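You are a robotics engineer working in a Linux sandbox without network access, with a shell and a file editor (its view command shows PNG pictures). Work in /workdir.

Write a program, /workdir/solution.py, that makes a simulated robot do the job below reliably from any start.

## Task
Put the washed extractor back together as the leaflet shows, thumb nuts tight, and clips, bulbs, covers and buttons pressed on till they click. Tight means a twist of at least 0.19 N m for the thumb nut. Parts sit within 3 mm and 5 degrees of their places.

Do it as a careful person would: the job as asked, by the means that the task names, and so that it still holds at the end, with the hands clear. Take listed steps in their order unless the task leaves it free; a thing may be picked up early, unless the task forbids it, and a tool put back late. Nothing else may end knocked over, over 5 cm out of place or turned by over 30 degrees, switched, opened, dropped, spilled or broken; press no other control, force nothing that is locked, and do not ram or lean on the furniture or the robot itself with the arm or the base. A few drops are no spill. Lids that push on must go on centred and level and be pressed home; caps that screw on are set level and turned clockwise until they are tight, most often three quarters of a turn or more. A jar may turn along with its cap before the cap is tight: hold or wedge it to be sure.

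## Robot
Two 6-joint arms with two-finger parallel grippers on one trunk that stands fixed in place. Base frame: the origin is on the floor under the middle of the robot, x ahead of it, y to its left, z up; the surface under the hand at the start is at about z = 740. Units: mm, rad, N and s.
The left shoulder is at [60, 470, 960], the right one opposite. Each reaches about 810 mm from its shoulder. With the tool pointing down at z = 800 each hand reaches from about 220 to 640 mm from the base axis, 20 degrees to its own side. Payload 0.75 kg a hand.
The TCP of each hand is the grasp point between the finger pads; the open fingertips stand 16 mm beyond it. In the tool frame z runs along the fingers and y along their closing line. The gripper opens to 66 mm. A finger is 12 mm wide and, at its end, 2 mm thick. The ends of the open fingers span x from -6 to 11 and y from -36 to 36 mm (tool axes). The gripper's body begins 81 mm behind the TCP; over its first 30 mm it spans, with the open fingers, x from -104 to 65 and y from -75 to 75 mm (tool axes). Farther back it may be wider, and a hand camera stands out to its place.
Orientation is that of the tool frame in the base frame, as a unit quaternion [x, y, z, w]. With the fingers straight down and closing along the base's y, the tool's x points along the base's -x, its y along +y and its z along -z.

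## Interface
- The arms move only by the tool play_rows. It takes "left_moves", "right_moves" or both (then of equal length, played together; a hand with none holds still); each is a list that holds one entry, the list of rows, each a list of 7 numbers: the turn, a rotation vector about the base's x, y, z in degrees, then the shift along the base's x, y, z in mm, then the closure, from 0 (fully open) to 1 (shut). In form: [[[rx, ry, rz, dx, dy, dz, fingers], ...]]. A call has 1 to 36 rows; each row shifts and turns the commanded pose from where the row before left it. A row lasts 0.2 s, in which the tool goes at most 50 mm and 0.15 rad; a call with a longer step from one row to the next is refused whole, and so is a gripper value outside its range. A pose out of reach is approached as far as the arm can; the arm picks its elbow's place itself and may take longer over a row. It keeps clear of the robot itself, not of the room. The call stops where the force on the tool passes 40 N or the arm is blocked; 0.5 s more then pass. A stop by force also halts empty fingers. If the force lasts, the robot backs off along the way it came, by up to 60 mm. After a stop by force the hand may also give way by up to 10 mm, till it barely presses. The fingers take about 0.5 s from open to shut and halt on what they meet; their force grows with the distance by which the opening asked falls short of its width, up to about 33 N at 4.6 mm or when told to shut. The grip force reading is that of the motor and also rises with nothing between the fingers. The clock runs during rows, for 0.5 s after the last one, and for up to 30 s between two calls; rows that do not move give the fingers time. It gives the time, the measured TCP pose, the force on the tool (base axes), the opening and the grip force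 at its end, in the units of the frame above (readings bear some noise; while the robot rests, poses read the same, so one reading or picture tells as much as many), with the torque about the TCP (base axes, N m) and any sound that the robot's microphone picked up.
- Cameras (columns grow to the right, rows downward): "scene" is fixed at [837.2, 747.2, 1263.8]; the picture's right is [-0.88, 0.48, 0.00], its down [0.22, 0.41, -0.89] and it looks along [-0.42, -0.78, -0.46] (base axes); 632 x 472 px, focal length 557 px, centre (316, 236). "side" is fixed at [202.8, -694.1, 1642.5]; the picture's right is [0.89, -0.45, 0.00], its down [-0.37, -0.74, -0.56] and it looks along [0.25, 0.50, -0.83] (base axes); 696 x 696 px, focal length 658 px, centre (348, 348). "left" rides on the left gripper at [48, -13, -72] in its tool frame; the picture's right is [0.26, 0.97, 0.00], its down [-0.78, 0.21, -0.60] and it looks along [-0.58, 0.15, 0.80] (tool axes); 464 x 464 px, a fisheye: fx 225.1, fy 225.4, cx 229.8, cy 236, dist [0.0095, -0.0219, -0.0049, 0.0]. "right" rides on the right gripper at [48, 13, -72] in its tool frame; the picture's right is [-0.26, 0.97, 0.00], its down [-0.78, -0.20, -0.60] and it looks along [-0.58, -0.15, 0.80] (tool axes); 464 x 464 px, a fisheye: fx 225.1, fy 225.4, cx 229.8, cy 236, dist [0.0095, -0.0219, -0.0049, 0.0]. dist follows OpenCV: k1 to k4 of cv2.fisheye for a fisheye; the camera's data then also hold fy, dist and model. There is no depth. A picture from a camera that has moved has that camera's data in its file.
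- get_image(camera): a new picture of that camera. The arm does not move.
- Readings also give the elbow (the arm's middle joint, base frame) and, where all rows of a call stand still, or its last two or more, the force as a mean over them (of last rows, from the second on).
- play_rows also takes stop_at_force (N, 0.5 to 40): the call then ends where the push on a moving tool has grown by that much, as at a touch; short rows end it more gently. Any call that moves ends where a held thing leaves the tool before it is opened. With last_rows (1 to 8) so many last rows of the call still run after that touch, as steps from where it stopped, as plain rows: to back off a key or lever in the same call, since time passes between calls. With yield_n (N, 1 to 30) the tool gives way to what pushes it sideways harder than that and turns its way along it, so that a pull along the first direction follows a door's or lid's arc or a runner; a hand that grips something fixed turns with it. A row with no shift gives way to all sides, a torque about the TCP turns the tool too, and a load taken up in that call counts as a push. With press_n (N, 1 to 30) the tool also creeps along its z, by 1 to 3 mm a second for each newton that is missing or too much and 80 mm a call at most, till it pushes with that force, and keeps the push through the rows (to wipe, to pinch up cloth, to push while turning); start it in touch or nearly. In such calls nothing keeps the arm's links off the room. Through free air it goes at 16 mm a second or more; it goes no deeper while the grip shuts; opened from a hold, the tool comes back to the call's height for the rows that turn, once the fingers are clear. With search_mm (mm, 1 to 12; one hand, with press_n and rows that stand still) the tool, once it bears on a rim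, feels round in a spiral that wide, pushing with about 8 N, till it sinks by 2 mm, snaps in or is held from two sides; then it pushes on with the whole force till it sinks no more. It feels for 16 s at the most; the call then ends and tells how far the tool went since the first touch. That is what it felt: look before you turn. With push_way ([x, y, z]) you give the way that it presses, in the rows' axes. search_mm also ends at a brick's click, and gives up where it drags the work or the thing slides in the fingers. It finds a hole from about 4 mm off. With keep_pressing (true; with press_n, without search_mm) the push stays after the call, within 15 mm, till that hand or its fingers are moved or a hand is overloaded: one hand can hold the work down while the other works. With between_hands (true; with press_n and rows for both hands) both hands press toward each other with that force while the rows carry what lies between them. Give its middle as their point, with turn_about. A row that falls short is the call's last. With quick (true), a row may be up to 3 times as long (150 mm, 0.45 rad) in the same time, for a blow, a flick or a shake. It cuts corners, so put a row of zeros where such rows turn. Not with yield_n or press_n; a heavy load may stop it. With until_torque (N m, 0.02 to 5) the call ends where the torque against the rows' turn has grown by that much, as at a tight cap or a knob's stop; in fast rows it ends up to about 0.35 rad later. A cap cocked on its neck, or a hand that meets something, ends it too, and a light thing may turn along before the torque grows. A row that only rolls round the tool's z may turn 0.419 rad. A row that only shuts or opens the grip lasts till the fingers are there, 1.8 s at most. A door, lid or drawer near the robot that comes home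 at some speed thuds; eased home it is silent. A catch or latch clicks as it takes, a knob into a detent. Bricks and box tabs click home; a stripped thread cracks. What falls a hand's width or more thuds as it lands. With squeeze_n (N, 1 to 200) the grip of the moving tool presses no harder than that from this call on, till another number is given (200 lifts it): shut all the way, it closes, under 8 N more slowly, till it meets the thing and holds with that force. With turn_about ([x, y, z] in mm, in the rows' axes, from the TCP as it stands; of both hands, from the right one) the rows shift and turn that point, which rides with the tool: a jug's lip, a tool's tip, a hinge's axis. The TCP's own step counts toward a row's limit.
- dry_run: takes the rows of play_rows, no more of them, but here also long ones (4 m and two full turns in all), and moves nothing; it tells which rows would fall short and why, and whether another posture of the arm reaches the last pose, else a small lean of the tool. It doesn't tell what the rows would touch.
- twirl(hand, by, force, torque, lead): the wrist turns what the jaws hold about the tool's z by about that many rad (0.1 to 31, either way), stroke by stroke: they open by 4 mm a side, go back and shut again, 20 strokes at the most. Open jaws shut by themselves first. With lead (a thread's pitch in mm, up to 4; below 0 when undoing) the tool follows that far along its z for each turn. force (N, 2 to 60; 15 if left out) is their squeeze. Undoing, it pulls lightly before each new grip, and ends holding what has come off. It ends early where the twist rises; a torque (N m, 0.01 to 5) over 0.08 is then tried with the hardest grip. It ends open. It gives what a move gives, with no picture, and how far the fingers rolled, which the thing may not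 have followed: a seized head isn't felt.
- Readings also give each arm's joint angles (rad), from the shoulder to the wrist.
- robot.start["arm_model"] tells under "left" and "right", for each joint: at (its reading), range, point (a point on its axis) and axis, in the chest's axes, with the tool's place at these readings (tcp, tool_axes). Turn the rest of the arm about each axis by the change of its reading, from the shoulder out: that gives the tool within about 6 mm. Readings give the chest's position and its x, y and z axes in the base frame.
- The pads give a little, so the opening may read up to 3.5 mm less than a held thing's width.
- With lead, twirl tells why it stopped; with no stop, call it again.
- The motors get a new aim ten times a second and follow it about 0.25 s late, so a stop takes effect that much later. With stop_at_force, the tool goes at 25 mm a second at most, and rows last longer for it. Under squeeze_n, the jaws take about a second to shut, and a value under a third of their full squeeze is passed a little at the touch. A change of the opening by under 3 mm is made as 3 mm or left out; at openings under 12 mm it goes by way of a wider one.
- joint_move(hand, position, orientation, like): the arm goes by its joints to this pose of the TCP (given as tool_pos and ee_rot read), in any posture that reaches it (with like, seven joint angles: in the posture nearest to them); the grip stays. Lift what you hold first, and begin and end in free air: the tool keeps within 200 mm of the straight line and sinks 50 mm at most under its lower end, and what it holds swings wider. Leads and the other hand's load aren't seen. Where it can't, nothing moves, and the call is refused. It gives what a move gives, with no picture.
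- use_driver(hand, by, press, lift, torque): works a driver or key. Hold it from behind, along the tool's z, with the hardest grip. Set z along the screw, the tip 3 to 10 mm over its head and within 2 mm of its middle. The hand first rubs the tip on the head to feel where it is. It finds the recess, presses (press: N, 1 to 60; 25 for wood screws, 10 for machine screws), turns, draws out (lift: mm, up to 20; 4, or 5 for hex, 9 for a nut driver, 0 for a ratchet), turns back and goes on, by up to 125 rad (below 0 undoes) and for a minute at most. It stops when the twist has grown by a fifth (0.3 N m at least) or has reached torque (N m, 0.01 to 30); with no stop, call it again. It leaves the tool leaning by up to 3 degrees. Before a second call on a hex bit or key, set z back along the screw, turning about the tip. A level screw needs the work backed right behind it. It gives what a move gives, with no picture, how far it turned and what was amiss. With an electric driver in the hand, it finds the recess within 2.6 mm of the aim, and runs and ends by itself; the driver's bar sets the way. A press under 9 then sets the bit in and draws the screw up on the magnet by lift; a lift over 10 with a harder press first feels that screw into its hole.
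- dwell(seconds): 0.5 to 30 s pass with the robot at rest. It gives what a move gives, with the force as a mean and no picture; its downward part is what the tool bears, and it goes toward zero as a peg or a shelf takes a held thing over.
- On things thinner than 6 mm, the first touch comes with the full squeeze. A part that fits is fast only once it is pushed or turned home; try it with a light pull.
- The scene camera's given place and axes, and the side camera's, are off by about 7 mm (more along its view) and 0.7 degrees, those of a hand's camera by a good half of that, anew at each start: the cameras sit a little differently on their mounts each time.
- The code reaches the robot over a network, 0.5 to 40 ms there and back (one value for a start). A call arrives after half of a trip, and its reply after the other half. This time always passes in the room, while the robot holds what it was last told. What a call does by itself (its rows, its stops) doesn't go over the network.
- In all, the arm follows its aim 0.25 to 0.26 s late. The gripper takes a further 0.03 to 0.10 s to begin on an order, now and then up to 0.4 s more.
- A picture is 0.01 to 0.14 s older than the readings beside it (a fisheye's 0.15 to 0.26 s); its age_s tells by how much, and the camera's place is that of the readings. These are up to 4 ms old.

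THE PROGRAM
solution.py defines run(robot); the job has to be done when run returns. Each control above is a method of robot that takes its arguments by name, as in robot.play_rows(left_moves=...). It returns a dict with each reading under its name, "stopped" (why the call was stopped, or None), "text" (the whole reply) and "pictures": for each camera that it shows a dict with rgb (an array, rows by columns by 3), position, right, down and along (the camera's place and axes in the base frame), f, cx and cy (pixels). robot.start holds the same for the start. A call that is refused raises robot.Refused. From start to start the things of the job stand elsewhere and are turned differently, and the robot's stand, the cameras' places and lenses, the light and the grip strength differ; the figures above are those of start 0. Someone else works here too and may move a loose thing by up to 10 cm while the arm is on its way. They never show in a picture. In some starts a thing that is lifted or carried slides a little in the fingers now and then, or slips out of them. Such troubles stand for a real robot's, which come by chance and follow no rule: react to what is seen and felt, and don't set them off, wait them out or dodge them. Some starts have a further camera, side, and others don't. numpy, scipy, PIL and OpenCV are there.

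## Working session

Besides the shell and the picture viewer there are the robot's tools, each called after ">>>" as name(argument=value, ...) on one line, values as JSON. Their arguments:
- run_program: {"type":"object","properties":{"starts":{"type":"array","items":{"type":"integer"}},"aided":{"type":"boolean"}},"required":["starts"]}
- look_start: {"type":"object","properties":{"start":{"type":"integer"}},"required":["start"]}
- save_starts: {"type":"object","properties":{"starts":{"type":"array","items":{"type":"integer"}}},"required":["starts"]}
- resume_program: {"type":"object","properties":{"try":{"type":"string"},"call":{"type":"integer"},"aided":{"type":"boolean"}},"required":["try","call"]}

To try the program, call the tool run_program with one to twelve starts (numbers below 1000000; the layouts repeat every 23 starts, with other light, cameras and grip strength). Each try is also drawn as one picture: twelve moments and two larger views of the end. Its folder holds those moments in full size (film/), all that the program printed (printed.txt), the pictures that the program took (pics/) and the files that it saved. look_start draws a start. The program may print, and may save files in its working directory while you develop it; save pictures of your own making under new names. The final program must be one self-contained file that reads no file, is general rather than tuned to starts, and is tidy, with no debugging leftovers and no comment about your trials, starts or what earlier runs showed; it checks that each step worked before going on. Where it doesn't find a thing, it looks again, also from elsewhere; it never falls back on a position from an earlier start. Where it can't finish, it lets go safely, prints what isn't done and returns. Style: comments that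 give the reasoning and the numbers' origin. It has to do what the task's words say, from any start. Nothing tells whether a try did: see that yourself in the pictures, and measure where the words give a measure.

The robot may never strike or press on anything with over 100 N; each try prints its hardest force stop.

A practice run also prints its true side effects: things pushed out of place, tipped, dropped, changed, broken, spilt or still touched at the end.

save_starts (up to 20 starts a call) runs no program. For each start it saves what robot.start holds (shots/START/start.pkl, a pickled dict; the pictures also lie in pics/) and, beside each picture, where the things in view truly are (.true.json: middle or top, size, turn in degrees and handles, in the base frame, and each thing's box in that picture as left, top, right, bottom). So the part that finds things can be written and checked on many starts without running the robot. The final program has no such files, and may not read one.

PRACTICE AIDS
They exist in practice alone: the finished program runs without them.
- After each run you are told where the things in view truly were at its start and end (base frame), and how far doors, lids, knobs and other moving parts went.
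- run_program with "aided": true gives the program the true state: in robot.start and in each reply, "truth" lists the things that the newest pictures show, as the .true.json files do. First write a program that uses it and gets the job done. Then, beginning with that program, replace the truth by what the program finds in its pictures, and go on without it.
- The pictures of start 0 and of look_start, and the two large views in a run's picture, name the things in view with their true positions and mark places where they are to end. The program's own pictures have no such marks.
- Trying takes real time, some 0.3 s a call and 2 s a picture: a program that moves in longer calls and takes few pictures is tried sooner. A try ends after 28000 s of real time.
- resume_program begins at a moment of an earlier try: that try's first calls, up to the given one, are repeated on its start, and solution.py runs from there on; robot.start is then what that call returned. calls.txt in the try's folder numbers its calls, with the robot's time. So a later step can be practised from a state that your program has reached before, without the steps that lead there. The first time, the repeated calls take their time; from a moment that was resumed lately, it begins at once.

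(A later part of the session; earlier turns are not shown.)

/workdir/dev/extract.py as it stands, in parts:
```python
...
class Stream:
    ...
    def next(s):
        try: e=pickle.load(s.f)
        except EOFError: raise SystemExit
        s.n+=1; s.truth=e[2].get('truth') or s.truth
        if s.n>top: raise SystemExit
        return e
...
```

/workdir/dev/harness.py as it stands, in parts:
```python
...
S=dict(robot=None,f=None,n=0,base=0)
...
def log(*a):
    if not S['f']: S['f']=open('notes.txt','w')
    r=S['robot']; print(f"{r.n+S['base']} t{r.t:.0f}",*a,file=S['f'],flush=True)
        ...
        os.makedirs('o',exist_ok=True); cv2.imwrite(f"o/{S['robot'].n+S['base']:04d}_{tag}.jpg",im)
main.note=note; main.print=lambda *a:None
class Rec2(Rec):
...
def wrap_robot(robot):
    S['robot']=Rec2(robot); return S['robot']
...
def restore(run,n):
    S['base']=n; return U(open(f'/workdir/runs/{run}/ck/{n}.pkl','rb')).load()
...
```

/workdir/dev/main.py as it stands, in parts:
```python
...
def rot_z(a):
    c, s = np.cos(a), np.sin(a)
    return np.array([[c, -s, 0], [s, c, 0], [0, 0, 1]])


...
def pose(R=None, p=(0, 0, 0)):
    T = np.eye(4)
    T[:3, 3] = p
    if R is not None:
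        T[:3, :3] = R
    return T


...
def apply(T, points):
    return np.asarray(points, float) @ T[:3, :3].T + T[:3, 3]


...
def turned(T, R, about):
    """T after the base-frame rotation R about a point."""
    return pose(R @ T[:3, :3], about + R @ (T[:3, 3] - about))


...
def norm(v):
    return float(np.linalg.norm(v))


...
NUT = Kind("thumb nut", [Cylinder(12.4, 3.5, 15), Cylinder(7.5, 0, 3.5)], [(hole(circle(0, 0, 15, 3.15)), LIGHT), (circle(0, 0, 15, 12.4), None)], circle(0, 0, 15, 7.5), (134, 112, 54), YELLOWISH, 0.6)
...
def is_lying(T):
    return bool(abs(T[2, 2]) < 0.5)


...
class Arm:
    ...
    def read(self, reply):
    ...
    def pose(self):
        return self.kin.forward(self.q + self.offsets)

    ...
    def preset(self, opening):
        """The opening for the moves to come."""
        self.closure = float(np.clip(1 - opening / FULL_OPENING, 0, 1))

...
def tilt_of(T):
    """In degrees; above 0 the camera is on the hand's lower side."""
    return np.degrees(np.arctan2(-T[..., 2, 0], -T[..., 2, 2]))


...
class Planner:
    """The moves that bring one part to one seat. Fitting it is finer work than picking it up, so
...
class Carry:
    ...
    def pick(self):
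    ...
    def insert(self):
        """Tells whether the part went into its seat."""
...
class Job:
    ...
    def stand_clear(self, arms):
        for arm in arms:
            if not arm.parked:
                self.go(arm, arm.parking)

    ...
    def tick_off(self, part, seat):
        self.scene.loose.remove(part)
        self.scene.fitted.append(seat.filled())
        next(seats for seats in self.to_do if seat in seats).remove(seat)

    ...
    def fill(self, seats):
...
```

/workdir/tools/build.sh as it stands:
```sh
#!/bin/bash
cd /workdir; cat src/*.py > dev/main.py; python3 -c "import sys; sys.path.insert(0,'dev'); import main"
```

```bash
cd /workdir && cp -r src src_bak_030 && cat > solution.py <<'EOF'
import sys; sys.path.insert(0,'/workdir/dev')
from harness import *
def run(robot):
    robot=wrap_robot(robot); job=restore('029_start186',528); S['base']=920; sc=job.scene
    for a in job.arms: a.read(robot.start); a.preset(a.width)
    seats=next(filter(None,job.to_do)); nuts=[p for p in sc.loose if p.kind is NUT]
    done=min(nuts,key=lambda p:norm(p.pose[:2,3]-(316.7,-163.3))); other=next(p for p in nuts if p is not done)
    seat=min(seats,key=lambda s:norm(apply(sc.body,(*s.place,0))[:2]))
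    log('seats',[apply(sc.body,(*s.place,0)).round() for s in seats],'done',seat.place)
    job.tick_off(done,seat); other.pose=pose(p=(490.7,-310.1,744))
    try: job.fill(seats)
    except Exception as e: log('FAILED',traceback.format_exc())
    job.stand_clear(job.arms); log('END')
EOF
grep -n -E "inspect|TIGHT|SWEEP" runs/029_start186/notes.txt | awk -F: '$2+0>528 && $2+0<600' | cut -c1-200 | head -3; python3 - <<'EOF'
import sys; sys.path.insert(0,'/workdir/dev')
from harness import *
job=restore('029_start186',528); sc=job.scene; seats=next(filter(None,job.to_do))
print([apply(sc.body,(*s.place,0)).round() for s in seats])
nut=next(p for p in sc.loose if p.kind is NUT); nut.pose=pose(p=(490.7,-310.1,744)); nut.upended=True
seat=max(seats,key=lambda s:norm(apply(sc.body,(*s.place,0))[:2]))
t=time.time(); m=Planner(sc,job.arms,nut,seat).move; print(m.arm.name,m.cost,m.goal[:3,3],tilt_of(m.pick.tool),tilt_of(m.place.tool),is_lying(m.goal),time.time()-t)
nut.pose=m.goal; nut.upended=False
for flip in (0,1):
    nut.pose=turned(m.goal,rot_z(np.pi*flip),nut.middle)
    t=time.time(); n=Planner(sc,job.arms,nut,seat).move; print(n.arm.name,n.cost,n.goal[:3,3],tilt_of(n.pick.tool),tilt_of(n.place.tool),is_lying(n.goal),time.time()-t)
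EOF
```

```text
233:558 t764 r inspect thumb nut at=[0.2 -0.0 0.5] want=9.00 sup=0.96 n=97 true=[485,-52,809] y59 t0
234:558 t764 r SWEEP  tilt=8 by=135.00 cost=51.38
236:562 t770 r inspect thumb nut at=[-0.1 -0.6 -0.0] want=9.00 sup=0.94 n=96 true=[485,-52,809] y59 t0
[array([483., -50., 793.]), array([613., -53., 793.])]
right 519.8664680921695 [ 375.2 -155.4  752.4] 44.000000000000014 -45.99999999999998 True 0.581068754196167
right 360.0743853809096 [ 490. -310.  744.] -45.99999999999998 44.000000000000014 False 1.623253345489502
right 465.62012917085934 [ 377.5 -100.2  752.4] 7.016709298534876e-15 7.016709298534876e-15 True 0.9308876991271973
```

>>> resume_program(try="029_start186", call=920, aided=true)

```text
start 186: the program ran to its end; ended at 1347 s after 1 calls; force stops 0; side effects: none; picture: runs/030_start186/film.png
truly, at the start (base frame, mm): countertop extractor middle [518.0, -52.0, 773.0], turned -91.0 degrees; fan impeller middle [402.0, 350.0, 758.0], turned -90.0 degrees; fan guard middle [437.0, -422.0, 754.0], turned -90.0 degrees; charcoal filter middle [620.0, 350.0, 755.0], turned -90.0 degrees; grease filter middle [620.0, 235.0, 755.0], turned -90.0 degrees; charcoal filter middle [620.0, -310.0, 755.0], turned -90.0 degrees; grease filter middle [620.0, -425.0, 755.0], turned -90.0 degrees; grease cup middle [553.0, 444.0, 756.0], turned 39.0 degrees; thumb nut middle [474.0, 247.0, 751.0], turned 27.0 degrees; thumb nut middle [478.0, -321.0, 751.0], turned 103.0 degrees; thumb nut middle [320.0, -165.0, 747.0], turned 65.0 degrees; filter clip middle [349.0, 60.0, 749.0], turned 111.0 degrees; plug-in bulb middle [494.0, 193.0, 752.0], turned -155.0 degrees; lamp cover middle [387.0, 202.0, 761.0], turned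 -90.0 degrees; filter clip middle [503.0, -571.0, 749.0], turned 155.0 degrees; plug-in bulb middle [321.0, -22.0, 748.0], turned 12.0 degrees
truly, at the end (base frame, mm): countertop extractor middle [518.0, -53.0, 773.0], turned -91.0 degrees; fan impeller middle [550.0, -53.0, 770.0], turned -121.0 degrees; fan guard middle [550.0, -52.0, 802.0], turned 89.0 degrees; charcoal filter middle [620.0, 350.0, 755.0], turned -90.0 degrees; grease filter middle [620.0, 235.0, 755.0], turned -90.0 degrees; charcoal filter middle [620.0, -310.0, 755.0], turned -90.0 degrees; grease filter middle [620.0, -425.0, 755.0], turned -90.0 degrees; grease cup middle [553.0, 444.0, 756.0], turned 39.0 degrees; thumb nut middle [492.0, -312.0, 751.0], turned 164.0 degrees; thumb nut middle [550.0, -53.0, 781.0], turned 65.0 degrees; thumb nut middle [485.0, -52.0, 803.0], turned 37.0 degrees; filter clip middle [349.0, 60.0, 749.0], turned 111.0 degrees; plug-in bulb middle [492.0, 197.0, 752.0], turned 118.0 degrees; lamp cover middle [387.0, 202.0, 761.0], turned -90.0 degrees; filter clip middle [503.0, -571.0, 749.0], turned 155.0 degrees; plug-in bulb middle [321.0, -22.0, 748.0], turned 12.0 degrees
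```

```bash
cd /workdir; cat runs/030_start186/notes.txt | cut -c1-200 | tail -30
```

```text
920 t0 seats [array([483., -50., 793.]), array([613., -53., 793.])] done [  0.  -32.7]
920 t0 FAILED Traceback (most recent call last):
  File "solution.py", line 11, in run
    try: job.fill(seats)
         ~~~~~~~~^^^^^^^
  File "/workdir/dev/main.py", line 2696, in fill
    self.advance(next(filter(None, self.to_do)))  # an earlier step may have come undone
    ~~~~~~~~~~~~^^^^^^^^^^^^^^^^^^^^^^^^^^^^^^^^
  File "/workdir/dev/main.py", line 2552, in advance
    chosen = choose(scene, self.arms, seats)
  File "/workdir/dev/main.py", line 1683, in choose
    shares = share_out(scene, arms, seats)
  File "/workdir/dev/main.py", line 1669, in share_out
    plans, count = {(part, seat): Planner(scene, arms, part, seat) for part in parts for seat in seats}, min(len(parts), len(seats))
                                  ~~~~~~~^^^^^^^^^^^^^^^^^^^^^^^^^
  File "/workdir/dev/main.py", line 1592, in __init__
    self.direct = None if is_lying(part.pose) or part.upended else self.match(self.picks, self.places, self.goal)
                                                 ^^^^^^^^^^^^
AttributeError: 'Sighting' object has no attribute 'upended'

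921 t1347 END
```

```bash
cd /workdir && sed -i 's/^main.note=note;/Sighting.upended=False; main.note=note;/' dev/harness.py && grep -n "Sighting.upended" dev/harness.py
```

```text
35:Sighting.upended=False; main.note=note; main.print=lambda *a:None
```

>>> resume_program(try="029_start186", call=920, aided=true)

```text
start 186: the program ran to its end; ended at 1999 s after 475 calls; force stops 0; side effects: none; picture: runs/031_start186/film.png
truly, at the start (base frame, mm): countertop extractor middle [518.0, -52.0, 773.0], turned -91.0 degrees; fan impeller middle [402.0, 350.0, 758.0], turned -90.0 degrees; fan guard middle [437.0, -422.0, 754.0], turned -90.0 degrees; charcoal filter middle [620.0, 350.0, 755.0], turned -90.0 degrees; grease filter middle [620.0, 235.0, 755.0], turned -90.0 degrees; charcoal filter middle [620.0, -310.0, 755.0], turned -90.0 degrees; grease filter middle [620.0, -425.0, 755.0], turned -90.0 degrees; grease cup middle [553.0, 444.0, 756.0], turned 39.0 degrees; thumb nut middle [474.0, 247.0, 751.0], turned 27.0 degrees; thumb nut middle [478.0, -321.0, 751.0], turned 103.0 degrees; thumb nut middle [320.0, -165.0, 747.0], turned 65.0 degrees; filter clip middle [349.0, 60.0, 749.0], turned 111.0 degrees; plug-in bulb middle [494.0, 193.0, 752.0], turned -155.0 degrees; lamp cover middle [387.0, 202.0, 761.0], turned -90.0 degrees; filter clip middle [503.0, -571.0, 749.0], turned 155.0 degrees; plug-in bulb middle [321.0, -22.0, 748.0], turned 12.0 degrees
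truly, at the end (base frame, mm): countertop extractor middle [518.0, -53.0, 773.0], turned -91.0 degrees; fan impeller middle [550.0, -54.0, 770.0], turned -121.0 degrees; fan guard middle [551.0, -53.0, 802.0], turned 89.0 degrees; charcoal filter middle [620.0, 350.0, 755.0], turned -90.0 degrees; grease filter middle [620.0, 235.0, 755.0], turned -90.0 degrees; charcoal filter middle [620.0, -310.0, 755.0], turned -90.0 degrees; grease filter middle [620.0, -425.0, 755.0], turned -90.0 degrees; grease cup middle [553.0, 444.0, 756.0], turned 39.0 degrees; thumb nut middle [615.0, -55.0, 803.0], turned -57.0 degrees; thumb nut middle [550.0, -53.0, 781.0], turned 65.0 degrees; thumb nut middle [485.0, -52.0, 803.0], turned 37.0 degrees; filter clip middle [349.0, 60.0, 749.0], turned 111.0 degrees; plug-in bulb middle [492.0, 197.0, 752.0], turned 118.0 degrees; lamp cover middle [387.0, 202.0, 761.0], turned -90.0 degrees; filter clip middle [503.0, -571.0, 749.0], turned 155.0 degrees; plug-in bulb middle [321.0, -22.0, 748.0], turned 12.0 degrees
```

```bash
cd /workdir; grep -E "MOVE|SETBACK|TIGHT|fallen|find|END|FAILED|>" runs/031_start186/notes.txt | cut -c1-170 | head -40
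```

```text
920 t0 r MOVE thumb nut at=[490.7 -310.1 744.0] tilts=[-35.0 -35.0] cost=155.35 to=seat
923 t1350 r find thumb nut merit=0.94 moved=[-1.1 -1.3 0.2 0.0 -0.0 0.0]
923 t1350 - SETBACK  why=the thumb nut is upside down
923 t1350 r MOVE thumb nut at=[489.6 -311.4 744.2] tilts=[44.0 -46.0] cost=519.87 to=[375.2 -155.4 752.4]
926 t1360 r find thumb nut merit=0.70 moved=[1.8 -0.9 -1.4 0.0 0.0 0.0]
929 t1362 r find thumb nut merit=0.58 moved=[-0.9 1.7 -1.6 0.0 0.0 -0.0]
942 t1382 r MOVE thumb nut at=[377.6 -152.6 752.4] tilts=[-46.0 44.0] cost=360.09 to=[490.0 -310.0 744.0]
945 t1388 r find thumb nut merit=0.92 moved=[0.2 -1.0 13.9 -179.8 -2.2 0.0]
945 t1388 - SETBACK  why=the thumb nut has moved
945 t1388 r MOVE thumb nut at=[368.7 -141.9 752.2] tilts=[0.0 0.0] cost=468.66 to=[377.5 -100.2 752.4]
948 t1395 r find thumb nut merit=0.90 moved=[-0.0 -0.4 -0.2 0.3 0.0 -0.0]
951 t1398 r find thumb nut merit=0.96 moved=[-0.3 -0.0 0.2 -0.2 0.0 -0.0]
964 t1421 r MOVE thumb nut at=[378.3 -99.5 752.4] tilts=[-46.0 44.0] cost=361.81 to=[490.0 -310.0 744.0]
967 t1432 r find thumb nut merit=0.37 moved=[0.0 -3.8 16.3 -144.4 -0.1 0.0]
967 t1432 - SETBACK  why=the thumb nut has moved
967 t1432 r MOVE thumb nut at=[362.1 -95.4 752.4] tilts=[0.0 0.0] cost=442.72 to=[377.5 -100.2 752.4]
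970 t1439 r find thumb nut merit=0.85 moved=[0.3 -1.2 15.7 -169.9 -1.1 0.0]
970 t1439 - SETBACK  why=the thumb nut has moved
970 t1439 r MOVE thumb nut at=[373.9 -105.7 752.1] tilts=[-46.0 44.0] cost=365.87 to=[490.0 -310.0 744.0]
973 t1447 r find thumb nut merit=0.75 moved=[-0.1 -0.1 -0.4 1.8 0.1 0.0]
976 t1449 r find thumb nut merit=0.94 moved=[-0.5 -0.2 0.2 -1.4 0.0 -0.0]
992 t1472 r MOVE thumb nut at=[489.5 -309.1 744.0] tilts=[-35.0 -35.0] cost=155.40 to=seat
995 t1481 r find thumb nut merit=1.00 moved=[-0.5 -2.6 0.1 -0.0 0.0 0.0]
998 t1484 r find thumb nut merit=1.00 moved=[-0.1 0.3 0.1 0.0 -0.0 0.0]
1020 t1527    > the right: [0.4, 0.4, -3.3] | stopped in row 5 (right hand): it sank and bears again, or is held from two sides
1394 t1994 r TIGHT  turned=6.38 firm=3 misses=0 z=3.60
1395 t1999 END
```

```bash
cd /workdir && cat tools/final.py; cat tools/fakeall.sh; (bash tools/fakeall.sh > /tmp/fakeall.txt 2>&1 &); bash tools/build.sh >/dev/null; sed -n 1,207p src/10_geometry.py
```

```text
"""dev/main.py without the notes -> the given file"""
import re,sys,ast
src=open('/workdir/dev/main.py').read()
out=[l for l in src.split('\n') if not re.match(r'\s*note\(',l)]
s='\n'.join(out).rstrip('\n')+'\n'
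s=re.sub(r'\n+(# -{60,}\n# \S)',r'\n\n\n\1',s)
s=re.sub(r'\n{4,}','\n\n\n',s)
ast.parse(s); assert 'note(' not in s
open(sys.argv[1],'w').write(s); print(len(s.split('\n')),'lines, longest',max(map(len,s.split('\n'))))
cd /workdir; (python3 dev/fake.py 0 1 2 3 4 5 6 7 8 9 10 11 > /tmp/fa.txt 2>&1 &  python3 dev/fake.py 12 13 14 15 16 17 18 19 20 21 22 > /tmp/fb.txt 2>&1; wait); cat /tmp/fa.txt /tmp/fb.txt | paste - - - | sed -E 's/[ \t]+/ /g; s/short 0//g; s/END \[\] sim [0-9]+//'
import copy
import dataclasses
import functools
import itertools
import re

import cv2
import numpy as np
from scipy.optimize import least_squares
from scipy.spatial.transform import Rotation

# ----------------------------------------------------------------------------------------------
# Poses (4 x 4, mm) and the arm's kinematics
# ----------------------------------------------------------------------------------------------

DEG = np.pi / 180
UP = np.array([0.0, 0.0, 1.0])


def rot_x(a):
    c, s = np.cos(a), np.sin(a)
    return np.array([[1, 0, 0], [0, c, -s], [0, s, c]])


def rot_y(a):
    c, s = np.cos(a), np.sin(a)
    return np.array([[c, 0, s], [0, 1, 0], [-s, 0, c]])


def rot_z(a):
    c, s = np.cos(a), np.sin(a)
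    return np.array([[c, -s, 0], [s, c, 0], [0, 0, 1]])


def to_rotvec(R):
    return Rotation.from_matrix(R).as_rotvec()


def from_rotvec(v):
    return cv2.Rodrigues(np.array(v, float))[0]


def pose(R=None, p=(0, 0, 0)):
    T = np.eye(4)
    T[:3, 3] = p
    if R is not None:
        T[:3, :3] = R
    return T


def inverse(T):
    return pose(T[:3, :3].T, -T[:3, :3].T @ T[:3, 3])


def apply(T, points):
    return np.asarray(points, float) @ T[:3, :3].T + T[:3, 3]


def shifted(T, d):
    return pose(T[:3, :3], T[:3, 3] + d)


def raised(T, height):
    return shifted(T, height * UP)


def turned(T, R, about):
    """T after the base-frame rotation R about a point."""
    return pose(R @ T[:3, :3], about + R @ (T[:3, 3] - about))


def small(x):
    """The pose of a shift and a rotation vector."""
    return pose(from_rotvec(x[3:]), x[:3])


def gap(A, B):
    """Shift and rotation vector from A to B, in A's own axes."""
    D = inverse(A) @ B
    return np.r_[D[:3, 3], to_rotvec(D[:3, :3])]


def norm(v):
    return float(np.linalg.norm(v))


def coincide(A, B, within=6.0):
    """Whether two poses are within so many mm of each other; a degree counts as one."""
    return norm(gap(A, B) / [1, 1, 1, DEG, DEG, DEG]) < within


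def wrap(a, period=2 * np.pi):
    return (a + period / 2) % period - period / 2


def yaw_of(T):
    return np.arctan2(T[1, 0], T[0, 0])


def lean_of(T):
    return np.arccos(np.clip(T[2, 2], -1, 1))


def tool_axes(heading, tilt):
    """Closing line level; the fingers point down and, by tilt, toward the heading."""
    return rot_z(heading) @ rot_y(np.pi - tilt)


def toward(heading):
    return np.array([np.cos(heading), np.sin(heading), 0.0])


def heading_of(T):
    return np.arctan2(-T[0, 1], T[1, 1])


class Kinematics:
    """Waist, shoulder, elbow and a roll-pitch-roll wrist; all sizes from the robot's arm_model."""

    def __init__(self, model, chest):
        real = [0, 1, 3, 4, 5, 6]  # the third of the seven listed joints does not move
        points, at = np.array(model["point"]) + chest, np.array(model["at"])
        self.limits = np.array(model["range"])[real]
        self.shoulder = points[1]
        self.sense = np.sign(model["axis"][0][2])  # one arm is the mirror image of the other
        upper = points[3] - points[1]
        self.upper, self.fore = norm(upper), norm(points[5] - points[3])
        self.hand = norm(model["tcp"] + chest - points[5])
        out = rot_z(self.sense * at[0])[:, 0]
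        self.bend = np.arctan2(upper @ out, upper[2]) - at[1]  # the upper arm is cranked

    def links(self, q):
        """The tool's pose, the joints' axes and a point on each."""
        s = self.sense
        waist = rot_z(s * q[0])
        elbow = self.shoulder + waist @ rot_y(q[1] + self.bend)[:, 2] * self.upper
        fore = waist @ rot_y(q[1] + q[2])
        wrist = elbow + fore[:, 2] * self.fore
        rolled = fore @ rot_z(s * q[3])
        R = rolled @ rot_y(q[4]) @ rot_z(s * q[5])
        axes = [s * UP, waist[:, 1], waist[:, 1], s * fore[:, 2], rolled[:, 1], s * R[:, 2]]
        points = [self.shoulder, self.shoulder, elbow, wrist, wrist, wrist]
        return pose(R, wrist + R[:, 2] * self.hand), np.array(axes), np.array(points)

    def forward(self, q):
        return self.links(q)[0]

    def jacobian(self, q, point):
        _, axes, points = self.links(q)
        return np.vstack([np.cross(axes, point - points).T, axes.T])

    def wrist(self, T):
        return T[..., :3, 3] - T[..., :3, 2] * self.hand - self.shoulder

    def bearing(self, p):
        return np.arctan2(p[1] - self.shoulder[1], p[0] - self.shoulder[0])

    def solve(self, T):
        """Joint angles with the elbow up, for a pose or a stack of them. A pose too far away gives
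        the stretched arm."""
        (x, y, z), a, b, s = self.wrist(T).T, self.upper, self.fore, self.sense
        bearing = np.arctan2(y, x)
        elbow = np.arccos(np.clip((x * x + y * y + z * z - a * a - b * b) / (2 * a * b), -1, 1))
        lift = np.arctan2(np.hypot(x, y), z) - np.arctan2(b * np.sin(elbow), a + b * np.cos(elbow))
        cb, sb, cp, sp = np.cos(bearing), np.sin(bearing), np.cos(lift + elbow), np.sin(lift + elbow)
        forearm = np.array([[cb * cp, sb * cp, -sp], [-sb, cb, 0 * cb], [cb * sp, sb * sp, cp]])
        M = np.einsum("ij...,...jk->ik...", forearm, T[..., :3, :3])
        return np.array([s * bearing, lift - self.bend, elbow + self.bend, s * np.arctan2(M[1, 2], M[0, 2]),
                         np.arccos(np.clip(M[2, 2], -1, 1)), s * np.arctan2(M[2, 1], -M[2, 0])]).T

    def reach_left(self, T):
        """How many mm farther out the wrist could go: till the arm is stretched or, low down, till
        the shoulder is at its end (a degree of it is worth 3 mm there)."""
        return np.minimum(self.upper + self.fore - 3 - np.linalg.norm(self.wrist(T), axis=-1),
                          3 * ((self.limits[1, 1] - self.solve(T).T[1]) / DEG - 1.5))

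    def spare(self, T):
        """The reach left; below 0 for a pose to keep out of. Near a straight wrist the arm flips
        it, and the last joint needs room to turn."""
        q = self.solve(T).T / DEG
        return np.where((14 < q[4]) & (q[4] < 118) & (abs(q[3]) < 115) & (abs(q[5]) < 167) & (q[2] < 170), self.reach_left(T), -1.0)

    def straight(self, A, B, step=25.0):
        """Poses along a line from A to B, without A."""
        d, w = B[:3, 3] - A[:3, 3], to_rotvec(B[:3, :3] @ A[:3, :3].T)
        n = int(max(norm(d) / step, norm(w) / 0.1)) + 1
        return [pose(from_rotvec(w * t) @ A[:3, :3], A[:3, 3] + d * t) for t in np.arange(1, n + 1) / n]

    def swing(self, A, B):
        """Poses from A to B, without A, with the wrist going round the shoulder. Such a way stays
        in reach, keeps a held part level and never winds the last joint past its end."""
        ends, tilts = [], []
        for T in (A, B):
            w = self.wrist(T)
            bearing = np.arctan2(w[1], w[0])
            ends.append(np.array([np.hypot(w[0], w[1]), w[2], bearing, wrap(heading_of(T) - bearing)]))
            tilts.append(rot_z(-heading_of(T)) @ T[:3, :3])
        change, tip = ends[1] - ends[0], to_rotvec(tilts[1] @ tilts[0].T)
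        turn = np.hypot(change[2] + change[3], norm(tip))
        length = norm([change[0], change[1], change[2] * max(ends[0][0], ends[1][0])]) + self.hand * norm(tip)
        n, out = int(max(length / 35, turn / 0.12)) + 1, []
        for t in np.arange(1, n + 1) / n:
            r, z, bearing, roll = ends[0] + t * change
            R = rot_z(bearing + roll) @ from_rotvec(tip * t) @ tilts[0]
            out.append(pose(R, self.shoulder + [r * np.cos(bearing), r * np.sin(bearing), z] + R[:, 2] * self.hand))
        return out
```

```bash
cd /workdir && sed -n 60,265p src/20_picture.py; cat src/30_body.py
```

```text
    def uprights(self, eye):
        axes = [self.middle + (self.half - self.corner) * (i, j) for i in (-1, 1) for j in (-1, 1)]
        return [u for a in axes for u in Cylinder(self.corner, 0, 0, *a).uprights(eye)] if self.corner else axes

    def beside(self, P):
        d = np.abs(P[:, :2] - self.middle) - self.half + self.corner
        return np.hypot(*np.maximum(d, 0).T) + np.minimum(d.max(1), 0) - self.corner

    def crossing(self, P, D):
        ends = (np.array([-self.half, self.half])[:, None] + self.middle - P[:, :2]) / (D[:, :2] + 1e-9)
        return ends.min(0).max(1), ends.max(0).min(1)


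def distance(solids, P):
    """From each point to the nearest solid; below zero inside one."""
    out = np.full(len(P), np.inf)
    for solid in solids:
        a, b = solid.beside(P), np.maximum(solid.low - P[:, 2], P[:, 2] - solid.high)
        out = np.minimum(out, np.hypot(np.maximum(a, 0), np.maximum(b, 0)) + np.minimum(np.maximum(a, b), 0))
    return out


def passage(solid, P, D):
    """Where each ray P + t D enters a solid and where it leaves it."""
    enter, leave = solid.crossing(P, D)
    ends = (np.array([[solid.low], [solid.high]]) - P[:, 2]) / (D[:, 2] + 1e-9)
    return np.maximum(enter, ends.min(0)), np.minimum(leave, ends.max(0))


def hidden(solids, P, eye):
    """Which points have more than a millimetre of solid between them and the eye."""
    D = eye - P
    length, out = np.linalg.norm(D, axis=1), np.zeros(len(P), bool)
    for solid in solids:
        enter, leave = passage(solid, P, D)
        out |= (np.minimum(leave, 1) - np.maximum(enter, 0)) * length > 1
    return out


def outline(solids, others, eye):
    """The edge samples that bound some solids as seen from the eye, less those behind others."""
    E = np.vstack([s.rim(z) for s in solids for z in (s.low, s.high)]
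                  + [line((*u, s.low), (*u, s.high), 2) for s in solids if s.high - s.low > 4 for u in s.uprights(eye)])
    across = np.cross(eye - E[:, :3], E[:, 3:])
    across /= np.linalg.norm(across, axis=1, keepdims=True) + 1e-9
    left, right = (hidden(solids, 2 * (E[:, :3] + 0.6 * s * across) - eye, eye) for s in (1, -1))
    return np.where(right[:, None], hole(E), E)[(left != right) & ~hidden(others, E[:, :3], eye)]


# ----------------------------------------------------------------------------------------------
# Pictures and edge fitting
# ----------------------------------------------------------------------------------------------

MESH = "mesh"  # as a tone: the picture's texture


class Picture:
    """A hand camera's fisheye picture. Points are given in the camera's frame."""

    def __init__(self, data):
        self.raw = np.asarray(data["rgb"], np.uint8)
        self.cast = np.ones(3, np.float32)
        self.focal = np.array([data["f"], data.get("fy", data["f"])])
        self.centre = np.array([data["cx"], data["cy"]])
        self.dist = np.array(data["dist"])
        axes = np.array([data["right"], data["down"], data["along"]]).T
        self.pose = self.given = pose(Rotation.from_matrix(axes).as_matrix(), data["position"])
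        self.free = self.disc = np.zeros(self.raw.shape[:2], np.uint8)  # free: the lens's disc less the fingers
        cv2.circle(self.disc, tuple(int(c) for c in self.centre), 233, 1, -1)
        self.disc[[0, 1, -2, -1]] = self.disc[:, [0, 1, -2, -1]] = 0

    def logs(self):
        """The logs of the colours, a little blurred; in them a contrast is the same in light and shade."""
        return cv2.GaussianBlur(np.log(self.raw + np.float32(15)), (0, 0), 0.8)

    def texture(self):
        """High on a mesh, which varies in two directions at once; low on faces and straight edges."""
        both = cv2.GaussianBlur(np.sqrt(cv2.cornerMinEigenVal(self.logs.mean(2), 5, 3).clip(0)), (0, 0), 2.2)
        return 150 * both / (cv2.blur(cv2.dilate(both, np.ones((21, 21))), (9, 9)) + 0.008)

    def pale(self):
        """High for white alone."""
        return np.minimum.reduce(cv2.split(self.raw)).astype(np.float32)

    def _stretch(self, angle):
        a, k = np.minimum(angle * angle, 1.7), self.dist
        return 1 + a * (k[0] + a * (k[1] + a * (k[2] + a * k[3])))

    def project(self, P):
        r = np.hypot(P[..., 0], P[..., 1]) + 1e-9
        angle = np.arctan2(r, P[..., 2])
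        return P[..., :2] * (angle * self._stretch(angle) / r)[..., None] * self.focal + self.centre

    def ray(self, uv):
        x = (np.asarray(uv, float) - self.centre) / self.focal
        angle = r = np.hypot(x[..., 0], x[..., 1]) + 1e-9
        for _ in range(6):
            angle = r / self._stretch(angle)
        return np.concatenate([x * (np.sin(angle) / r)[..., None], np.cos(angle)[..., None]], -1)

    @staticmethod
    def sample(image, uv):
        """The image's values at a list or a grid of pixels."""
        if not uv.size:
            return np.zeros(uv.shape[:-1] + image.shape[2:], image.dtype)
        if uv.ndim == 2:  # OpenCV takes rows of limited length
            return np.concatenate([Picture.sample(image, uv[None, i:i + 30000])[0] for i in range(0, len(uv), 30000)])
        return cv2.remap(image, uv.astype(np.float32), None, cv2.INTER_LINEAR)

    def pixels(self, points):
        """The pixels of points in the base frame."""
        return self.project(apply(inverse(self.pose), points))

    def without(self, loops):
        """A copy with some closed lines of the base frame struck out."""
        rest = copy.copy(self)
        rest.free = cv2.polylines(self.free.copy(), [self.pixels(P).round().astype(np.int32) for P in loops], True, 0, 7)
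        return rest

    def unhidden(self, points, things):
        """Which points lie clear of the things, each its solids and its pose."""
        shown = np.ones(len(points), bool)
        for solids, T in things:
            back = inverse(T)
            shown &= ~hidden(solids, apply(back, points), apply(back, self.pose[:3, 3]))
        return shown

    def sees(self, points, things=()):
        """Which points lie clear of the fingers too."""
        return (self.sample(self.free, self.pixels(points)) > 0) & self.unhidden(points, things)

    def strengths(self, T, edges, shifts, tone, contrast):
        """For each shift of a thing at T and each of its edge samples: how much of its contrast
        the picture has there (0 to 1), and whether the fingers leave it in view."""
        P = apply(T, edges[:, :3])
        along = self.pixels(P + 0.1 * edges[:, 3:] @ T[:3, :3].T) - self.pixels(P)
        across = 1.8 * along[:, ::-1] * [1, -1] / (np.linalg.norm(along, axis=1, keepdims=True) + 1e-9)
        uv, image = self.pixels(P + shifts[:, None]), self.texture if tone is MESH else self.logs
        step = self.sample(image, uv + across) - self.sample(image, uv - across)
        if tone is MESH:
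            strength = step / 25
        else:
            strength = np.linalg.norm(step, axis=2) / 0.3 if tone is None else step @ np.float32(tone) / min(0.7 * contrast, 0.4)
        return strength.clip(0, 1), self.sample(self.free, uv)

    def offsets(self, T, edges, reach, tone):
        """For each edge sample of a thing at T (base frame): how far along its normal the picture
        has an edge (px), how steep that is, and how the offset changes with a small motion of the
        thing in its own axes. With a tone (a mix of the colours, or an image) only a rise of it
        toward the face counts, without one any change of colour."""
        M = inverse(self.pose) @ T
        P = apply(M, edges[:, :3])
        uv = self.project(P)
        slopes = np.stack([self.project(P + 0.01 * axis) - uv for axis in M[:3, :3].T], 1) * 100
        along = (slopes * edges[:, 3:, None]).sum(1)
        along /= np.linalg.norm(along, axis=1, keepdims=True) + 1e-9
        normal = along[:, ::-1] * [1, -1]
        steps = np.arange(-reach - 1, reach + 1.01, 0.5)
        grid = uv[:, None] + steps[:, None] * normal[:, None]
        image = tone if isinstance(tone, np.ndarray) else self.texture if tone is MESH else self.raw
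        profile = sum(self.sample(image, grid + k * along[:, None]).astype(np.float32) for k in (-0.8, 0, 0.8)) / 3
        if isinstance(tone, tuple):
            profile = profile @ (tone / self.cast)
        rise, at = (profile[:, 3:] - profile[:, :-3]) / 1.5, (steps[3:] + steps[:-3]) / 2
        if rise.ndim == 3:
            rise = np.linalg.norm(rise, axis=2)
        peak = (rise[:, 1:-1] >= rise[:, :-2]) & (rise[:, 1:-1] > rise[:, 2:])
        merit = peak * np.maximum(rise[:, 1:-1], 0) * np.exp(-(at[1:-1] / reach) ** 2)
        best, row = merit.argmax(1) + 1, np.arange(len(uv))
        a, b, c = rise[row, best - 1], rise[row, best], rise[row, best + 1]
        offset = at[best] + np.clip(0.25 * (a - c) / np.minimum(a - 2 * b + c, -1e-6), -0.5, 0.5)
        shift = (slopes * normal[:, None]).sum(2)
        sharp = 0.45 if tone is MESH else 1  # a mesh's border is ragged
        return sharp * offset, b * (merit.max(1) > 0), sharp * np.hstack([shift, np.cross(edges[:, :3], shift)])


class Fit:
    """A thing's pose refined on the edges of a picture, looked for within so many pixels, round
    after round. `edges(T)` gives them, as pairs of samples and the tone that shows them. The prior
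    is a pose and its spread along and about the given axes. Blur and shading make a thing look a
    little larger or smaller (`bleed`, in px, give or take `doubt`), which says nothing of its distance."""

    def __init__(self, picture, T, edges, reaches, prior, spread, axes=np.eye(3), bleed=0.0, doubt=0.01):
        own = np.eye(7) / np.r_[spread, doubt][:, None]
        own[:6, :6] = own[:6, :6] @ np.kron(np.eye(2), axes.T @ T[:3, :3])
        stiffness = information = own.T @ own
        self.pose, self.support, self.count = T, 0.0, 0
        for reach in reaches:
            groups = [(samples[picture.sees(apply(self.pose, samples[:, :3]))], tone) for samples, tone in edges(self.pose)]
            seen = [picture.offsets(self.pose, samples, reach, tone) for samples, tone in groups if len(samples)]
            if not seen:
                break
            offset, slope, J = (np.concatenate(x) for x in zip(*seen))
            offset, J = offset + bleed, np.c_[J, np.ones(len(J))]
            trust, pull, x = np.clip((slope - 2.5) / 10, 0, 1), np.r_[gap(self.pose, prior), 0], np.zeros(7)  # grain stays under 2.5
            for share in (1, 0.5, 0.3, 0.2):  # outliers lose their say step by step
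                weight = 2 * trust / (1 + ((offset - J @ x) / max(reach * share, 0.6)) ** 2) ** 2
                information = J.T @ (J * weight[:, None]) + stiffness
                x = np.linalg.solve(information, J.T @ (weight * offset) + stiffness @ pull)
            self.pose = self.pose @ small(x[:6])
            agree = np.minimum(4 * trust, 1) * (np.abs(offset - J @ x) < 0.9)
            self.support, self.count = float(agree.mean()), len(offset)
        self.information = information[:6, :6]

# ----------------------------------------------------------------------------------------------
# The extractor's body, measured in the hand cameras' pictures. Its frame: x along the long side,
# y toward the back (away from the buttons), z = 0 in the top face.
# ----------------------------------------------------------------------------------------------

TABLE = 740.0
BODY_HEIGHT = 52.3
BODY_HALF = (179.5, 112.7)
FAN = (0.0, 32.3)
WELLS = [(-120.0, 32.3), (120.0, 32.3)]
POCKET = (62.1, -82.8)
STUDS = [(0.0, -32.7), (0.0, 97.3)]
PEGS = [(-120.0, -32.7), (120.0, -32.7)]
SOCKETS = [(-148.0, -82.7), (148.0, -82.7)]
DISCS = {"red": (-11.8, -79.9), "green": (-49.8, -79.9), "yellow": (-87.9, -79.9)}
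OPENINGS = ([Cylinder(54.4, -40, 0, *FAN), Box(31.85, 18.9, -20, 0, *POCKET)] + [Box(42, 57.15, -30, 0, *w) for w in WELLS]
            + [Cylinder(13.4, 0, 0, *d) for d in DISCS.values()])
TOP_EDGES = np.vstack([rectangle(0, 0, 0, *BODY_HALF, 5)] + [hole(o.rim(0)) for o in OPENINGS])


class Casing(Box):
    def crossing(self, P, D):
        """What lies in a well can be seen through its opening."""
        enter, leave = super().crossing(P, D)
        within = np.flatnonzero((self.beside(P) < 0) & (P[:, 2] < 0))
        if len(within):
            through = within[distance(OPENINGS, P[within] - D[within] * P[within, 2:] / D[within, 2:]) < 1e-6]
            leave[through] = enter[through]
        return enter, leave


BODY = [Casing(*BODY_HALF, -BODY_HEIGHT, 0)]


def level_grid(low, high, z, step):
    """Points on a level plane; rows go along y, columns along x."""
    x, y = np.meshgrid(np.arange(low[0], high[0], step), np.arange(low[1], high[1], step))
    return np.stack([x, y, np.full(x.shape, float(z))], -1)


def body_guesses(picture):
    """Rough poses of the body: where the picture, laid on the top face's plane, is white on the
    face and darker in its openings and round it."""
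    step, z = 5.0, TABLE + BODY_HEIGHT
    grid = level_grid((0, -650), (950, 650), z, step)
    uv = picture.pixels(grid)
    pale, free = picture.sample(picture.pale(), uv), picture.sample(picture.free, uv)
    white = np.percentile(pale[free > 0], 95)
    evidence = (np.clip((pale / white - 0.8) / 0.12, -1, 1) * free).astype(np.float32)
    window = level_grid((-240, -240), (241, 241), 0, step)
    found = []
    for yaw in np.arange(0, 360, 5) * DEG:
        P = window.reshape(-1, 3) @ rot_z(yaw)
        outside = BODY[0].beside(P)
        face = (outside < 0) & (distance(OPENINGS, P) > 0)
        template = np.where(face, 1, -1.0 * (outside < 20)).astype(np.float32).reshape(window.shape[:2])
        _, score, _, (column, row) = cv2.minMaxLoc(cv2.filter2D(evidence, -1, template, borderType=cv2.BORDER_CONSTANT))
        found.append((score, pose(rot_z(yaw), grid[row, column])))
    return [T for _, T in sorted(found, key=lambda f: -f[0])[:4]]


def fit_body(picture, guess, spread, reaches, things=()):
    """Fit the top face's edges. White spreads over a darker neighbour by about 0.28 px. A side
    that is seen nearly edge on is a narrow light band, whose foot may be taken for the edge; so
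    the fit is tried again from a band's width farther in."""
    pale = picture.pale()

    def fit(T, reaches):
        return Fit(picture, T, lambda T: [(TOP_EDGES[picture.unhidden(apply(T, TOP_EDGES[:, :3]), things)], pale)], reaches, guess, spread, bleed=0.28)

    best = fit(guess, reaches)
    eye = apply(inverse(best.pose), picture.pose[:3, 3])
    for axis, band in enumerate((np.abs(eye[:2]) - BODY_HALF) * BODY_HEIGHT / (eye[2] + BODY_HEIGHT)):
        if 0.7 < band < 9:
            best = max(best, fit(best.pose @ pose(p=-band * np.sign(eye[axis]) * np.eye(3)[axis]), (3, 2, 2)), key=lambda f: f.support)
    return best


def colour_cast(pictures, body):
    """The colour that the white top face takes on, where it isn't overexposed."""
    spots = level_grid((-170, -105), (170, 105), 0, 8).reshape(-1, 3)
    spots = apply(body, spots[distance(OPENINGS, spots) > 6])
    seen = np.vstack([p.sample(p.raw, p.pixels(spots[p.sees(spots)])) for p in pictures]).astype(np.float32)
    seen = seen[(seen.max(1) < 250) & (seen.min(1) > 120)]
    return np.median(seen / seen.mean(1, keepdims=True), 0) if len(seen) > 20 else np.ones(3, np.float32)


def search_body(picture, guesses, things=()):
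    """The best fit from guesses that may be a few centimetres and degrees off."""
    best = None
    for guess in guesses:
        for shift in ((0, 0, 0), (0, 0, 15), (0, 0, -15), (12, 12, 0), (-12, 12, 0), (12, -12, 0), (-12, -12, 0)):
            fit = fit_body(picture, shifted(guess, shift), [30] * 3 + [0.1] * 3, (14, 10, 7, 5, 3, 2, 2), things)
            if best is None or fit.support * fit.count > best.support * best.count:
                best = fit
            if best.support > 0.8 and best.count > 150:
                return best
    return best
```

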